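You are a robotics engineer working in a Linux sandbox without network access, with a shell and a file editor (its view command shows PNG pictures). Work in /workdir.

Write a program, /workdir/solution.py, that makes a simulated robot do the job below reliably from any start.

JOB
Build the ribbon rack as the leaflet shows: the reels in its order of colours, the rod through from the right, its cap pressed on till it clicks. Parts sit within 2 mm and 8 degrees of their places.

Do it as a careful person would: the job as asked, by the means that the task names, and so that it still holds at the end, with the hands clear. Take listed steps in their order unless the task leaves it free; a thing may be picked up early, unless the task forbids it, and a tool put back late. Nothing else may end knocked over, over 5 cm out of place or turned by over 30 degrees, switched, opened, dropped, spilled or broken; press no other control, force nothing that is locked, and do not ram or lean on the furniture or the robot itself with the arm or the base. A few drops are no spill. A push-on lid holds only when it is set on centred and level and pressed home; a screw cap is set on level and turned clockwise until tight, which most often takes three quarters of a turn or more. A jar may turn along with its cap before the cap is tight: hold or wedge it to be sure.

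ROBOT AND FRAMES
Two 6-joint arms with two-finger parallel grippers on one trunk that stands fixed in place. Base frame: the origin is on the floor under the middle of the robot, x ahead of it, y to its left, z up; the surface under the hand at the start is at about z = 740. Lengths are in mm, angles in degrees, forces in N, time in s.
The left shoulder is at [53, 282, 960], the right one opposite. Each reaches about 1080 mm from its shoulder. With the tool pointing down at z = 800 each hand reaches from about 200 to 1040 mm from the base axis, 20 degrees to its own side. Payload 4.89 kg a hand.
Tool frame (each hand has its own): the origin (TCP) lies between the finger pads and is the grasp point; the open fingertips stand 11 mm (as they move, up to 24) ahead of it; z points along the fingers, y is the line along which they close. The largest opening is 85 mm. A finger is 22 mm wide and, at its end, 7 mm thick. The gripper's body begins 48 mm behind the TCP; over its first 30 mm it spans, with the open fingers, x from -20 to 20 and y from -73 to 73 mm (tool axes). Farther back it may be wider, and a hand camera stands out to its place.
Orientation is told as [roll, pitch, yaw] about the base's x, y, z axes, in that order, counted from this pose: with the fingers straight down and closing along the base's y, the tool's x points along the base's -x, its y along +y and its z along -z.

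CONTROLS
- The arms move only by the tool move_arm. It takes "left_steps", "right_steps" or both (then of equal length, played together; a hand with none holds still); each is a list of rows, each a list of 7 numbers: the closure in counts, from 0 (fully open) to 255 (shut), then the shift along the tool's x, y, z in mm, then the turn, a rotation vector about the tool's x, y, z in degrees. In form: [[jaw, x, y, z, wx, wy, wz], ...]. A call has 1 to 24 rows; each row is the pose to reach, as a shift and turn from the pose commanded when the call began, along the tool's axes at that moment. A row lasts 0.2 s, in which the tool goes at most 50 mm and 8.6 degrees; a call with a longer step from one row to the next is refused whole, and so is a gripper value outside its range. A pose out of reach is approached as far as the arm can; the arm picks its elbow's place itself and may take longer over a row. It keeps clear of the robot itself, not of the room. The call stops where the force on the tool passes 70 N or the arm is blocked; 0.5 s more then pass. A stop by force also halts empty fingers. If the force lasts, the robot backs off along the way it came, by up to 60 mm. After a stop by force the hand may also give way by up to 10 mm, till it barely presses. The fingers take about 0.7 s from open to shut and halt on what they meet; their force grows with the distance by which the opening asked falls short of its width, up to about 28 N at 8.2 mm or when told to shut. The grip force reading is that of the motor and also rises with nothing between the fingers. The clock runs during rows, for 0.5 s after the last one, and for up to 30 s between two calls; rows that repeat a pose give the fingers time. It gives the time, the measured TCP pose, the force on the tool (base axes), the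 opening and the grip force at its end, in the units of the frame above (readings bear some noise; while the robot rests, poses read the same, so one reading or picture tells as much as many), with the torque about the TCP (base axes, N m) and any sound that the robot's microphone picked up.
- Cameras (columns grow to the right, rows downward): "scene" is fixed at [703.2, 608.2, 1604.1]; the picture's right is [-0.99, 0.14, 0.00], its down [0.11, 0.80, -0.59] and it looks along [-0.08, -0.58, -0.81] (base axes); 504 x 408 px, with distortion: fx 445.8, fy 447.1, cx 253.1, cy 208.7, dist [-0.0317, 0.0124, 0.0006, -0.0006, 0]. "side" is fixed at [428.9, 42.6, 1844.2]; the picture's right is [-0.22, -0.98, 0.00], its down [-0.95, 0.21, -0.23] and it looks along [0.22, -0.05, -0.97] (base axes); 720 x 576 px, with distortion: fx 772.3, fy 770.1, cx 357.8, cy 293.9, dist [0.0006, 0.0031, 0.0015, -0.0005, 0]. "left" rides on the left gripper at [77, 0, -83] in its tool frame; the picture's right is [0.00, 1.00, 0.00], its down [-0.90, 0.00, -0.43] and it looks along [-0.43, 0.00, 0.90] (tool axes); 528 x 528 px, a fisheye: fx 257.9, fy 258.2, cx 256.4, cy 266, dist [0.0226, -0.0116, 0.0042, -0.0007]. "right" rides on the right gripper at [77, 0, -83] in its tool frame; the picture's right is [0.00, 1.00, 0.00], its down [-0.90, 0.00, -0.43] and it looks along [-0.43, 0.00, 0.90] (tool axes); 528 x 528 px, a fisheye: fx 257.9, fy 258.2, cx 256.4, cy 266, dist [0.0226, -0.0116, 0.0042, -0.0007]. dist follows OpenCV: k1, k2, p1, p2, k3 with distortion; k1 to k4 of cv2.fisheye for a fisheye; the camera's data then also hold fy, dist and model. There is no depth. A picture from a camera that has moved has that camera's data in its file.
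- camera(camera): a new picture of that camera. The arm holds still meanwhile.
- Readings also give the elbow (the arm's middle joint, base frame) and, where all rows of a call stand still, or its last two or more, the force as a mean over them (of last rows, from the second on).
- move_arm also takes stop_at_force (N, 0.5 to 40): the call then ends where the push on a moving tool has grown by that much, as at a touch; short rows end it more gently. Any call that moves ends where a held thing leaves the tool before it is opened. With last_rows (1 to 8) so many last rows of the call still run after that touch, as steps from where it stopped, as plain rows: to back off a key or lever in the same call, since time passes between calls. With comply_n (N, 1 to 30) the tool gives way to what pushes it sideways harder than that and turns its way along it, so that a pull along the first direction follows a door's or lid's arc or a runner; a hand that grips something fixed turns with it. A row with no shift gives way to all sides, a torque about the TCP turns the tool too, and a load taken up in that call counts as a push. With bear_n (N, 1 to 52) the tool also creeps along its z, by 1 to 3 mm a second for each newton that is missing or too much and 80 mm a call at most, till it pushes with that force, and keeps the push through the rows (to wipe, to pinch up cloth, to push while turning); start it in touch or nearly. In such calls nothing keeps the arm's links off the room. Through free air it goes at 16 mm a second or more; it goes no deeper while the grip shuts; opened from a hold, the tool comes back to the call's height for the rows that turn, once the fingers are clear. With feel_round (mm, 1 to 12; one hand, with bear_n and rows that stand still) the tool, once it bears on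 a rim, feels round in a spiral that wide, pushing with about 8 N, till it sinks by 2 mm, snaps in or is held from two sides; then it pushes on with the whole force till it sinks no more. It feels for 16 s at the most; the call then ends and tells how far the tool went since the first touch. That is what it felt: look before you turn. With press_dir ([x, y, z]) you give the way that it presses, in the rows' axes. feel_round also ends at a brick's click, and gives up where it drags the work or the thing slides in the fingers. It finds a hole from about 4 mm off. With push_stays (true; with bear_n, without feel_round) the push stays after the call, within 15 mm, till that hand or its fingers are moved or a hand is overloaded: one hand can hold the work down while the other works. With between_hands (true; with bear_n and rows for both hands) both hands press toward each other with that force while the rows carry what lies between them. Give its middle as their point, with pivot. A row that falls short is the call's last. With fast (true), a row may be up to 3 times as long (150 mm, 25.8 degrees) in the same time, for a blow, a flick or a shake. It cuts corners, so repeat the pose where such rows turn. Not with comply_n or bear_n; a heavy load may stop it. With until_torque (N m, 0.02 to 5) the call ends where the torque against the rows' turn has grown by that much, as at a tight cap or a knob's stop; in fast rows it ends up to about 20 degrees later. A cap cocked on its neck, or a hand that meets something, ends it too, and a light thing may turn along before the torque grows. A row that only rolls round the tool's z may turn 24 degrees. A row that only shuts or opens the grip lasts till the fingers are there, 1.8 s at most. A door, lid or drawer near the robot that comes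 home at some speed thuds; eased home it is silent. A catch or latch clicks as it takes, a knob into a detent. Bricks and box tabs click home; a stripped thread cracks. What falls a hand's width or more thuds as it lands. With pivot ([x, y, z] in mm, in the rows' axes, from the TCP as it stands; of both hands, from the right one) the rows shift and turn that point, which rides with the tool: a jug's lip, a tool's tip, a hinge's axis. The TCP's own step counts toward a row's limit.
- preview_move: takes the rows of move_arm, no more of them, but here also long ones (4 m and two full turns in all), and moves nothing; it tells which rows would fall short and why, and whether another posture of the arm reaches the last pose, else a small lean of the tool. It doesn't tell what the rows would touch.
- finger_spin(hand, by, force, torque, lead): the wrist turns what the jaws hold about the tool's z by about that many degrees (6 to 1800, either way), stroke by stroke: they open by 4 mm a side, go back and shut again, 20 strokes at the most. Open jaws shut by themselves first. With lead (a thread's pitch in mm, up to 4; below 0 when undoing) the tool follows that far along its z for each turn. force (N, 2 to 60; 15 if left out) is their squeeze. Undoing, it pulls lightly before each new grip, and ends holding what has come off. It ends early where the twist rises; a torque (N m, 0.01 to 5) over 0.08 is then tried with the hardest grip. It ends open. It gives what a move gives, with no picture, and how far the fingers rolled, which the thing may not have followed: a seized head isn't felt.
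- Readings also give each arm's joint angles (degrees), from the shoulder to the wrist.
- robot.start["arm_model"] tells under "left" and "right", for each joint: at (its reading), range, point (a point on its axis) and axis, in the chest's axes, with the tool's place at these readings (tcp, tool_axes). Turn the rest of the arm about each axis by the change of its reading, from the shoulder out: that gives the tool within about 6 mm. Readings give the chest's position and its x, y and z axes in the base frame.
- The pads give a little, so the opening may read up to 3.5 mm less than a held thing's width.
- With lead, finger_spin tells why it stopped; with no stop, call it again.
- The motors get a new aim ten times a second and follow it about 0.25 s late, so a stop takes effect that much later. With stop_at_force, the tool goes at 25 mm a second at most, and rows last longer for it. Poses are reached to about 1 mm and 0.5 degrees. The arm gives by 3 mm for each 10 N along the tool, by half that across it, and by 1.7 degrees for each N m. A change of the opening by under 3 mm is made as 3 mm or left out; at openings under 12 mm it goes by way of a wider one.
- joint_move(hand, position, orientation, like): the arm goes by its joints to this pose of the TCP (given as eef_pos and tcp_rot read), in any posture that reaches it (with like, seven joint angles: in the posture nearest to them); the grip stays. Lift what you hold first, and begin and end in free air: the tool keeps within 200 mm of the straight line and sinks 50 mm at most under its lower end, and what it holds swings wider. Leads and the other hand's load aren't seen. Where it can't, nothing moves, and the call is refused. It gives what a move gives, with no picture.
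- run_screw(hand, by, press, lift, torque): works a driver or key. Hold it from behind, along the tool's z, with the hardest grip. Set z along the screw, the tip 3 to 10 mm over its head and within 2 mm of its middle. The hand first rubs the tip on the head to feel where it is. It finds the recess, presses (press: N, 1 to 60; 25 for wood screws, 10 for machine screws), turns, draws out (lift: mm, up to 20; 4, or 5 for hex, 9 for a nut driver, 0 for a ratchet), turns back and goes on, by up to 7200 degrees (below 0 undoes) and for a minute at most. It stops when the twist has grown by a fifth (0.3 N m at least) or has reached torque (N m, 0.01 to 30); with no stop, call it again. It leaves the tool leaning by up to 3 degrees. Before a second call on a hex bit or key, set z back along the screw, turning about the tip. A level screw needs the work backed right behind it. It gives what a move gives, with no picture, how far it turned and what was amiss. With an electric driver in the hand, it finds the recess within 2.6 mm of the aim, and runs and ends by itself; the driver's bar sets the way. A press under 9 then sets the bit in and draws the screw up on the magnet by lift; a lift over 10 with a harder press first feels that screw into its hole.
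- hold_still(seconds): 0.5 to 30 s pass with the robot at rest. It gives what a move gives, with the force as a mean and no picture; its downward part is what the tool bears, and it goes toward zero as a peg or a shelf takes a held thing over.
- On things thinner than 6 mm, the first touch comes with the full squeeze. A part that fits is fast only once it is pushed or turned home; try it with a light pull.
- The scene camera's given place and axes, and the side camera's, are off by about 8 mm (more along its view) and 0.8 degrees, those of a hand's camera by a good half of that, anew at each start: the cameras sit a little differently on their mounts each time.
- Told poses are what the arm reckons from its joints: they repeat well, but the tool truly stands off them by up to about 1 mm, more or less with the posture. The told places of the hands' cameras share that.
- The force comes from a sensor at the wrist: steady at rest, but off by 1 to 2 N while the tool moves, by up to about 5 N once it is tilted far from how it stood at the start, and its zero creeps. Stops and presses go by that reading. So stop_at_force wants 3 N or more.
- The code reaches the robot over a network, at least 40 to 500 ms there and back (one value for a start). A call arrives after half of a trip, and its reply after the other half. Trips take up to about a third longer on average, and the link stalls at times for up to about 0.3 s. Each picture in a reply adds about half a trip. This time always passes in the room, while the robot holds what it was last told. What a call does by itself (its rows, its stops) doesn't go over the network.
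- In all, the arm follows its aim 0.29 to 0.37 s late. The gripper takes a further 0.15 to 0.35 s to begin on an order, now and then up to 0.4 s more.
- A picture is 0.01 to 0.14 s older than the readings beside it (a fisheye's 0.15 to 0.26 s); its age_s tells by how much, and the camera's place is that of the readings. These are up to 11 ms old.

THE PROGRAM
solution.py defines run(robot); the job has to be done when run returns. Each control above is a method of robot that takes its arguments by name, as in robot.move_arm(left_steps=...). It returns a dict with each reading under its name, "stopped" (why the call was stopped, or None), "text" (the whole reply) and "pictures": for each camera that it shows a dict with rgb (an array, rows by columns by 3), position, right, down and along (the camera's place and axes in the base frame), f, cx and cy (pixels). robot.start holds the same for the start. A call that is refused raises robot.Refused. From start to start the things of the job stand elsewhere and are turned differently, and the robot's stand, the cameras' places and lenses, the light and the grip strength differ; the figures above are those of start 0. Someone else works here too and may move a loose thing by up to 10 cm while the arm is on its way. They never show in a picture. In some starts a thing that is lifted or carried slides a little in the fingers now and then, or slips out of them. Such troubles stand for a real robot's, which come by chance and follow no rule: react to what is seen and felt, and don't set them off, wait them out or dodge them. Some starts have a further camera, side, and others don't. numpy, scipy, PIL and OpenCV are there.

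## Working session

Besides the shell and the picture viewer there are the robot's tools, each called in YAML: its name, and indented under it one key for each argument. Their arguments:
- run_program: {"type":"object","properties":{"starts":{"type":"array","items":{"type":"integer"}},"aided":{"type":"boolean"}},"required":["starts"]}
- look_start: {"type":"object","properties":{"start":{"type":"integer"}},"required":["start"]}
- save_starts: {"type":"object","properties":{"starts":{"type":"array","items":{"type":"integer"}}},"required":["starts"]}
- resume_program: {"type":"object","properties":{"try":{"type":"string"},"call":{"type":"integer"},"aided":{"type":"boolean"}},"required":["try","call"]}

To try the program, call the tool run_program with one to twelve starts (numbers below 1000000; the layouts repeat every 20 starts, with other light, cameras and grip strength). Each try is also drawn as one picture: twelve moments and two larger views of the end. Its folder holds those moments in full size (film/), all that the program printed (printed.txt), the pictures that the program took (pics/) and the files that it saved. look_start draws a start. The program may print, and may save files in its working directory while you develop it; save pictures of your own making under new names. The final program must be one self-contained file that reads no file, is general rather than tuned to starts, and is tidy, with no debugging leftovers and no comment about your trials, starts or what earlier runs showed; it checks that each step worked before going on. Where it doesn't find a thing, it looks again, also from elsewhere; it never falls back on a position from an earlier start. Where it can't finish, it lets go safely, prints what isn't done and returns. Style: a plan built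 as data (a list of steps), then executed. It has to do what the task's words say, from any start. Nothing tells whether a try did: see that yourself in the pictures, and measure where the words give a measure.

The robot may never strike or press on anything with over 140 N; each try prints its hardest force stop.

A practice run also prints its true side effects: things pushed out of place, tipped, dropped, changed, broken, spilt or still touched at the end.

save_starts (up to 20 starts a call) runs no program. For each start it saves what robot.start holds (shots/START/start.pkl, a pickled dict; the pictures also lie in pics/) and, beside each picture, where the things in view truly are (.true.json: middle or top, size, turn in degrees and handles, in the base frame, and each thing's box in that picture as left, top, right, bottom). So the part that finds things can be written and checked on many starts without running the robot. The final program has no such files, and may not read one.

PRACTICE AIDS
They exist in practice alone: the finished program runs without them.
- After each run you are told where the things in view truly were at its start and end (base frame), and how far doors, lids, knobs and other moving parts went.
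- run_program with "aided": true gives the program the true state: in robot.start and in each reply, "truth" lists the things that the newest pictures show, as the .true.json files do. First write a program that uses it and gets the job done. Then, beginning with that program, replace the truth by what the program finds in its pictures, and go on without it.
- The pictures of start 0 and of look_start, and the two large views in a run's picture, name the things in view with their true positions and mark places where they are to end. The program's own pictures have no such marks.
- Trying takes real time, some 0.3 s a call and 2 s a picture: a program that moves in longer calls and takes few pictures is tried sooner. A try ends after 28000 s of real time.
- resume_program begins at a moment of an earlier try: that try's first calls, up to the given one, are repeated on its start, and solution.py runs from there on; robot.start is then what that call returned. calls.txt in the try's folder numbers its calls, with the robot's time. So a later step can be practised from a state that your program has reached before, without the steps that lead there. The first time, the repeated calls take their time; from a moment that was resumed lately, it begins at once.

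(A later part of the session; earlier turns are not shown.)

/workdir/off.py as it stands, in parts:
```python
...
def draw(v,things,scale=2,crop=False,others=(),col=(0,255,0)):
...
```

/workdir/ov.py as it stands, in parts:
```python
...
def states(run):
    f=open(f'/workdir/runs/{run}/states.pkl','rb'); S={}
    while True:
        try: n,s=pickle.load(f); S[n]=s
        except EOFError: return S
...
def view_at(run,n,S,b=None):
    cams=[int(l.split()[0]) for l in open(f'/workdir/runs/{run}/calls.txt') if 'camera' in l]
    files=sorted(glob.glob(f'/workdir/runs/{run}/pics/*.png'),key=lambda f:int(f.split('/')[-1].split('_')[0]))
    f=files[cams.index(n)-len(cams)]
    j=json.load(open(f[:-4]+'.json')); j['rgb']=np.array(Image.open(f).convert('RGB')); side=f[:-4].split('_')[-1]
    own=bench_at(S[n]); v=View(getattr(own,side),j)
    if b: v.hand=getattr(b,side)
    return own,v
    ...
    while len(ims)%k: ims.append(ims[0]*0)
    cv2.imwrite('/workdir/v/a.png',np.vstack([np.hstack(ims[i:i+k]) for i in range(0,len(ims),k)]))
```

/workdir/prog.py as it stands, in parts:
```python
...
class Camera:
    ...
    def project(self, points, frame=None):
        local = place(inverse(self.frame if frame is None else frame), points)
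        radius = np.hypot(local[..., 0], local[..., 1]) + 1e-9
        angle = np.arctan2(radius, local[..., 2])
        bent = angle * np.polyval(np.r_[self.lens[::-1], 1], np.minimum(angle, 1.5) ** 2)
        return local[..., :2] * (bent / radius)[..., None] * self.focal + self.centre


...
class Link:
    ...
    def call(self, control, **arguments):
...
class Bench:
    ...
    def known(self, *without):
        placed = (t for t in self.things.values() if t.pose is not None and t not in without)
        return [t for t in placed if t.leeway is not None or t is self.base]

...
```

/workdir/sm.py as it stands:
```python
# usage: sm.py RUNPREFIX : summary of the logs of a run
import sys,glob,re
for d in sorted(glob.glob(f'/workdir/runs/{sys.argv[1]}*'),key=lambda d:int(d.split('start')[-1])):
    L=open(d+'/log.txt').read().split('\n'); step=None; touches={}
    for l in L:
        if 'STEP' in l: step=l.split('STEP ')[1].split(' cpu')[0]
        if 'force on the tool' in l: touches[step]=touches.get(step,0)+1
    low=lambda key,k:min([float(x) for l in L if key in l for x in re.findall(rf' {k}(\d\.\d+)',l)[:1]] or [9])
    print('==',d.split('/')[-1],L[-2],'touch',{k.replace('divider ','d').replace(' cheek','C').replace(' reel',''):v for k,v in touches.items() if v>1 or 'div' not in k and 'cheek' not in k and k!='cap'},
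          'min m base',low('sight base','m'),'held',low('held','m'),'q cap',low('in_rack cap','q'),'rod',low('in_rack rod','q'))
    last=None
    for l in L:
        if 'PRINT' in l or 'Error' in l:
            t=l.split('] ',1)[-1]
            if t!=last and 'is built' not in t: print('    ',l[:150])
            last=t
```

```bash
cd /workdir && export OMP_NUM_THREADS=1 OPENBLAS_NUM_THREADS=1; python3 sm.py 018 | cut -c1-220; grep -h "practice drop" runs/018*/log.txt | cut -c1-120; awk '/has left/,0' runs/018_start105/log.txt | cut -c1-150 | head -14;  awk '/has left/,0' runs/018_start111/log.txt | cut -c1-150 | head -14;  awk '/has left/,0' runs/018_start110/log.txt | cut -c1-150 | head -14; awk '/has left/,0' runs/018_start107/log.txt | cut -c1-150 | head -60
```

```text
== 018_start104 [431 959s] END cpu 112 rss 272 touch {'purple': 1} min m base 0.96 held 1.16 q cap 0.76 rod 0.79
== 018_start105 [94 228s] END cpu 60 rss 273 touch {} min m base 1.86 held 1.78 q cap 9 rod 9
     [61 158s] PRINT right cheek: the right cheek has left the left hand
     [67 173s] PRINT right cheek: no hand can get at the right cheek
     [94 228s] PRINT not done: right cheek, divider 1, divider 2, divider 3, divider 4, divider 5, divider 6, red reel, orange reel, yellow reel, green ree
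== 018_start106 [443 1036s] END cpu 137 rss 270 touch {} min m base 0.95 held 1.19 q cap 0.0 rod 0.87
     [315 715s] PRINT cap: the cap has left the left hand
== 018_start107 [427 1236s] END cpu 740 rss 268 touch {'cap': 2} min m base 0.67 held 1.03 q cap 0.2 rod 0.82
     [316 817s] PRINT cap: the cap has left the left hand
     [377 954s] PRINT cap: the cap does not sit in its place
     [392 1000s] PRINT cap: the cap could not be gripped
     [407 1046s] PRINT cap: no hand can get at the cap
     [427 1236s] PRINT not done: cap, ruler, centring rod and reels
== 018_start108 [480 1066s] END cpu 131 rss 267 touch {'d1': 2, 'd3': 3} min m base 0.6 held 1.13 q cap 0.0 rod 0.85
     [88 198s] PRINT divider 1: the divider 1 has left the left hand
     [356 776s] PRINT cap: the cap has left the left hand
== 018_start109 [384 955s] END cpu 110 rss 271 touch {} min m base 0.75 held 1.04 q cap 0.59 rod 0.71
== 018_start110 [343 990s] END cpu 890 rss 272 touch {'d4': 2, 'pink': 1} min m base 1.03 held 1.2 q cap 0.25 rod 0.86
     [311 732s] PRINT cap: the cap has left the left hand
     [315 741s] PRINT cap: no hand can get at the cap
     [343 990s] PRINT not done: cap, ruler, centring rod and reels
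== 018_start111 [184 491s] END cpu 170 rss 267 touch {} min m base 1.12 held 1.3 q cap 9 rod 9
     [150 328s] PRINT divider 6: the divider 6 has left the left hand
     [156 343s] PRINT divider 6: no hand can get at the divider 6
     [184 491s] PRINT not done: divider 6, red reel, orange reel, yellow reel, green reel, blue reel, purple reel, pink reel, the check before the rod, rod
[315 715s]   ! practice drop [] ('left', array([ 698.9, -109.3,  870.6]), array([-0.3, -0.8, -0.8]))
[316 817s]   ! practice drop [] ('left', array([739.9, 171.6, 801.5]), array([-3.2, -0.1,  0.1]))
[371 816s]   ! practice drop [] ('left', array([739.8, 180.6, 879.7]), array([-0.7, -0.7, -0.3]))
[311 732s]   ! practice drop [] ('left', array([747.3, 174.9, 802.3]), array([ 0.7, -0.2,  1.6]))
[61 158s] PRINT right cheek: the right cheek has left the left hand
[65 166s]   in_rack right cheek 1 q0.26 n19 [ 4.3 -0.  -0. ]
[65 166s]   search right cheek 1 views rests 1.28[848. 223. 740.] 1.27[848. 223. 740.] 1.27[848. 223. 740.]
[67 173s]   in_rack right cheek 2 q0.25 n26 [ 3.5  0.1 -0. ]
[67 173s]   search right cheek 2 views rests 1.13[848. 224. 740.] 1.13[848. 224. 740.] 0.87[864. 221. 740.]
[67 173s]   in_rack right cheek 2 q0.25 n26 [ 3.5  0.1 -0. ]
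[67 173s]   search right cheek 2 views free 1.51[826. 231. 762.] 0.85[738. -49. 748.] 0.55[767. 281. 792.]
[67 173s]   find right cheek True err[ 1.3  2.5 -1.8]
[67 173s] STEP right cheek cpu 50
[67 173s]   grip right cheek None
[67 173s]   grip right cheek None
[67 173s]   grip right cheek None
[67 173s]   grip right cheek None
[67 173s] PRINT right cheek: no hand can get at the right cheek
[150 328s] PRINT divider 6: the divider 6 has left the left hand
[154 337s]   in_rack divider 6 1 q0.25 n5 [ 2.   0.1 -0.1]
[154 337s]   search divider 6 1 views rests 1.11[635. 203. 760.] 0.87[669.  24. 740.] 0.85[ 669. -135.  748.]
[156 343s]   in_rack divider 6 2 q0.25 n5 [ 2.   0.1 -0.1]
[156 343s]   search divider 6 2 views rests 0.98[666.  14. 740.] 0.85[ 669. -135.  748.] 0.75[656. 275. 740.]
[156 343s]   in_rack divider 6 2 q0.25 n5 [ 2.   0.1 -0.1]
[156 343s]   search divider 6 2 views free 1.82[636. 298. 758.] 0.85[ 669. -135.  748.] -5.25[671. -19. 746.]
[156 343s]   find divider 6 True err[-0.1  0.   0.8]
[156 343s] STEP divider 6 cpu 66
[156 343s]   grip divider 6 None
[156 343s]   grip divider 6 None
[156 343s]   grip divider 6 None
[156 343s]   grip divider 6 None
[156 343s] PRINT divider 6: no hand can get at the divider 6
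[311 732s] PRINT cap: the cap has left the left hand
[315 741s]   in_rack cap 1 q0.35 n12 [-4. -0. -0.]
[315 741s]   search cap 1 views rests 1.48[875. 118. 751.] 1.08[741. 122. 790.] 0.47[727. 107. 777.]
[315 741s]   find cap True 
[315 741s] STEP cap cpu 92
[315 741s]   grip cap None
[315 741s]   grip cap None
[315 741s]   grip cap None
[315 741s]   grip cap None
[315 741s] PRINT cap: no hand can get at the cap
[319 776s]   in_rack cap 1 q0.47 n17 [-1.4 -0.   0. ]
[319 776s]   search cap 1 views rests 1.84[874. 118. 751.] 1.78[874. 118. 752.] 1.77[874. 118. 751.]
[319 776s]   find cap True 
[319 776s] STEP cap cpu 211
[316 817s] PRINT cap: the cap has left the left hand
[320 827s]   in_rack cap 1 q0.44 n15 [-8.  -0.1  0. ]
[320 827s]   search cap 1 views rests 2.08[736. 138. 740.] 2.05[736. 138. 740.] 1.17[738. 125. 790.]
[320 827s]   find cap True 
[320 827s] STEP cap cpu 92
[320 827s]   grip cap left c7.2 t52/37 s0
[322 838s]   sight cap m1.93 q0.93 n39 moved[0.5 0.6 0.1] 0.0deg cpu0.1 
[324 843s]   sight cap m2.08 q0.98 n43 moved[-0.2  0.3  0.1] 0.0deg cpu0.1 
[325 846s]   fingers left 0 -> 22.1
[330 865s]   ! stopped in row 6 (right hand): the force on the tool changed by as much as  [] ('right', array([ 721.2, -149.5,  803.2]), array([-0.3, 
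[331 865s]   held cap m1.03 q0.90 n27 moved[0.2 1.5 0.4] 0.6deg cpu0.1  w 22.1
[331 865s]   sight base m0.67 q0.53 n62 moved[-0.6  0.6  0.1] 0.1deg cpu0.4 err[-0.4  0.7  0.2]
[334 874s]   fingers left 28 -> 28.1
[340 890s]   !  [] ('left', array([738.6, 150.4, 803.1]), array([-0.2,  0.1, -0.2])) ('right', array([ 721.1, -150.8,  803.2]), array([-0.2, -0.8, -0.
[341 892s]   !  [] ('left', array([739.1, 149.6, 803.1]), array([-0.2,  0.3,  0.1])) ('right', array([ 721.1, -150.8,  803.1]), array([-0.1, -0.7, -0.
[342 893s]   !  [] ('left', array([738. , 149.2, 803.4]), array([-0.2,  0. , -0.3])) ('right', array([ 721.6, -149.5,  803.1]), array([-0.3, -1.3, -0.
[343 894s]   !  [] ('left', array([738.6, 148.4, 803.1]), array([ 0.1, -0.1, -0.4])) ('right', array([ 721.6, -149.4,  803.1]), array([-0.2, -1.2, -0.
[344 896s]   !  [] ('left', array([737.6, 147.6, 803.2]), array([-0.1,  0.2,  0. ])) ('right', array([ 722. , -149.1,  803.2]), array([-0.5, -3.5, -0.
[345 897s]   !  [] ('left', array([738.2, 146.5, 803.2]), array([-0.3,  0.3,  0.1])) ('right', array([ 721.7, -148.7,  803.2]), array([-0.5, -5. ,  0.
[346 898s]   !  [] ('left', array([738.8, 145.6, 803.4]), array([-0.5,  0.7,  0.2])) ('right', array([ 721.8, -147.9,  803.3]), array([-0.4, -5.1,  0.
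[347 900s]   !  [] ('left', array([737.7, 145.1, 803.2]), array([-0.2,  0.4,  0.1])) ('right', array([ 721.8, -147.4,  803.4]), array([-0.4, -5.2,  0.
[348 901s]   !  [] ('left', array([738.4, 145.1, 803.3]), array([-0.6,  2.7, -0.1])) ('right', array([ 721.8, -147.4,  803.5]), array([-1. , -6.6, -0.
[349 903s]   !  [] ('left', array([738.3, 145.3, 803.4]), array([-0.4,  5. , -0.1])) ('right', array([ 722.2, -147.4,  803.4]), array([-1.5, -9.7,  0.
[350 904s]   !  [] ('left', array([738.1, 145.1, 803.4]), array([0. , 7.7, 0.3])) ('right', array([ 722.4, -147.4,  803.4]), array([ -1.3, -12.3,  -0.
[351 906s]   !  [] ('left', array([738.5, 145. , 803.5]), array([-0.2, 10.1,  0.7])) ('right', array([ 722.4, -147.5,  803.3]), array([ -1.2, -12.9,  
[352 907s]   !  [] ('left', array([738.5, 145.2, 803.6]), array([-0.2, 10.7,  1. ])) ('right', array([ 722.6, -147.2,  803.1]), array([ -2.2, -15.8,  
[353 908s]   !  [] ('left', array([738.8, 145.1, 803.7]), array([ 0. , 14.2,  0.6])) ('right', array([ 722.7, -147.1,  803. ]), array([ -2. , -18.3,  
[354 910s]   !  [] ('left', array([738.5, 145. , 803.7]), array([ 0.8, 15.5,  0.7])) ('right', array([ 723. , -146.9,  802.8]), array([ -1.7, -18.7,  
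[355 911s]   !  [] ('left', array([738.8, 144.9, 803.6]), array([ 0.3, 18.1,  1.9])) ('right', array([ 722.8, -146.9,  802.8]), array([ -1.3, -20.9,  
[356 913s]   !  [] ('left', array([738.4, 145.1, 803.8]), array([ 0.5, 19.9,  0.6])) ('right', array([ 723.1, -146.8,  802.8]), array([ -1.8, -24.1,  
[357 914s]   !  [] ('left', array([738.7, 144.9, 803.8]), array([ 0.3, 21.8,  1.2])) ('right', array([ 723. , -146.8,  802.7]), array([ -1.8, -24.6,  
[358 916s]   !  [] ('left', array([739.2, 144.9, 803.8]), array([-0.1, 24.7,  2.3])) ('right', array([ 723.2, -146.7,  802.8]), array([ -3.8, -28.3,  
[359 917s]   !  [] ('left', array([738.9, 144.9, 803.8]), array([ 1.3, 26.1,  2.3])) ('right', array([ 723.4, -146.7,  802.8]), array([ -2.7, -30.8,  
[360 918s]   !  [] ('left', array([738.7, 144.9, 804. ]), array([ 1. , 28.9,  1.2])) ('right', array([ 723.4, -146.7,  802.7]), array([ -2.3, -33.1,  
[361 920s]   !  [] ('left', array([739.2, 144.8, 803.8]), array([ 0.4, 31.6,  2.4])) ('right', array([ 723.4, -146.7,  802.8]), array([ -4.6, -34.9,  
[362 921s]   !  [] ('left', array([739.1, 144.9, 804. ]), array([ 1.1, 32.9,  1.3])) ('right', array([ 723.5, -146.6,  802.7]), array([ -3.5, -37.1,  
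[363 923s]   !  [] ('left', array([739.5, 144.9, 803.8]), array([ 1. , 35.7,  2.5])) ('right', array([ 723.5, -146.5,  802.8]), array([ -5. , -40.7,  
[364 924s]   !  [] ('left', array([739.3, 144.9, 803.8]), array([ 1.4, 36.6,  2.6])) ('right', array([ 723.6, -146.9,  803. ]), array([ -4.7, -40.9,  
[365 926s]   !  [] ('left', array([739.6, 144.9, 803.9]), array([ 1.4, 39. ,  1.2])) ('right', array([ 723.6, -146.8,  803. ]), array([ -4.4, -43.5,  
[366 927s]   !  [] ('left', array([740. , 144.9, 803.8]), array([ 1.6, 43. ,  2.5])) ('right', array([ 723.6, -146.8,  803. ]), array([ -5.4, -47.4,  
[367 928s]   !  [] ('left', array([740. , 144.9, 803.8]), array([ 1.5, 43.1,  2.5])) ('right', array([ 723.6, -146.7,  803. ]), array([ -5.3, -47.5,  
[368 930s]   !  [] ('left', array([740.1, 144.8, 804. ]), array([ 1.8, 46.2,  1.4])) ('right', array([ 723.5, -146.8,  802.9]), array([ -4.6, -50. ,  
[369 931s]   !  [] ('left', array([738.5, 155.2, 803.1]), array([-0.3, -0.1,  0.3])) ('right', array([ 721.4, -155.7,  803.3]), array([ 0. ,  0.1, -0.
[377 954s]   sight base m1.00 q0.51 n961 moved[0.2 0.9 0.3] 0.5deg cpu0.8 err[-0.  -1.   0.1]
[377 954s]   in_rack cap 2 q0.20 n17 [-9.6  0.  -0. ]
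[377 954s] PRINT cap: the cap does not sit in its place
[381 961s]   in_rack cap 1 q0.32 n11 [ 0.1  0.  -0. ]
[381 961s]   search cap 1 views rests 1.91[736. 171. 751.] 1.80[717. 160. 760.] 1.05[737. 118. 790.]
[381 961s]   find cap True 
[381 961s] STEP cap cpu 100
[381 961s]   grip cap left c2.7 t30/4 s0
[383 971s]   sight cap m1.18 q0.37 n16 moved[ 4.8 -2.  -0. ] 3.4deg cpu0.1 
[383 971s]   grip cap left c3.6 t30/0 s0
[385 979s]   sight cap m1.32 q0.50 n21 moved[-0.9  0.2 -0. ] 2.5deg cpu0.1 
[386 983s]   ! stopped in row 13 (left hand): the force on the tool changed by as much as  [] ('left', array([723.5, 172.3, 771.7]), array([-2.1,  0.3
[387 983s]   sight cap m1.13 q0.51 n25 moved[-1.7  0.5 -0.1] 12.8deg cpu0.1 
[388 986s]   grip cap left c3.3 t16/0 s0
[390 993s]   sight cap m1.20 q0.35 n17 moved[-4.1 -2.1 -0. ] 19.7deg cpu0.1 
[390 993s]   grip cap left c3.2 t32/4 s0
[392 1000s]   sight cap m1.08 q0.32 n13 moved[7.4 0.5 0. ] 12.1deg cpu0.1 
```

```bash
cd /workdir && export OMP_NUM_THREADS=1 OPENBLAS_NUM_THREADS=1 && cat > mx.py <<'E'
# usage: mx.py RUN:call[:thing] ... [-r] [-hN] : one crop (about the thing, or the middle) from each, with the world as known after that call
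from ov import *
ims=[]; raw='-r' in sys.argv; half=([int(a[2:]) for a in sys.argv if a.startswith('-h')] or [140])[0]; k=max(1,round(280/half)); cache={}
for a in [a for a in sys.argv[1:] if a[0]!='-']:
    r,n,*name=a.split(':'); n=int(n); run=glob.glob(f'/workdir/runs/{r}*')[0].split('/')[-1]
    S=cache.get(run) or cache.setdefault(run,states(run)); b,v=view_at(run,n,S)
    im=draw(v,[] if raw else [(t.shape,t.pose) for t in b.known(b.room)]+[(b.things[x].shape,b.things[x].pose) for x in name if b.things[x].leeway is None],scale=k)
    c=v.project(b.things[name[0]].middle) if name else np.array([264,280]); c=np.clip((c*k).astype(int),half*k,(528-half)*k)
    im=im[c[1]-half*k:c[1]+half*k,c[0]-half*k:c[0]+half*k].copy(); cv2.putText(im,a,(5,20),0,.6,(0,255,255),2); ims.append(im)
m=min(len(ims),3 if len(ims)!=4 else 2)
while len(ims)%m: ims.append(ims[0]*0)
cv2.imwrite('/workdir/v/a.png',np.vstack([np.hstack(ims[i:i+m]) for i in range(0,len(ims),m)]))
E
python3 mx.py "018_start105:67:right cheek" "018_start111:156:divider 6" 018_start110:319:cap 018_start107:331:cap 018_start107:375:cap 018_start107:381:cap
```

```text
(no output)
```

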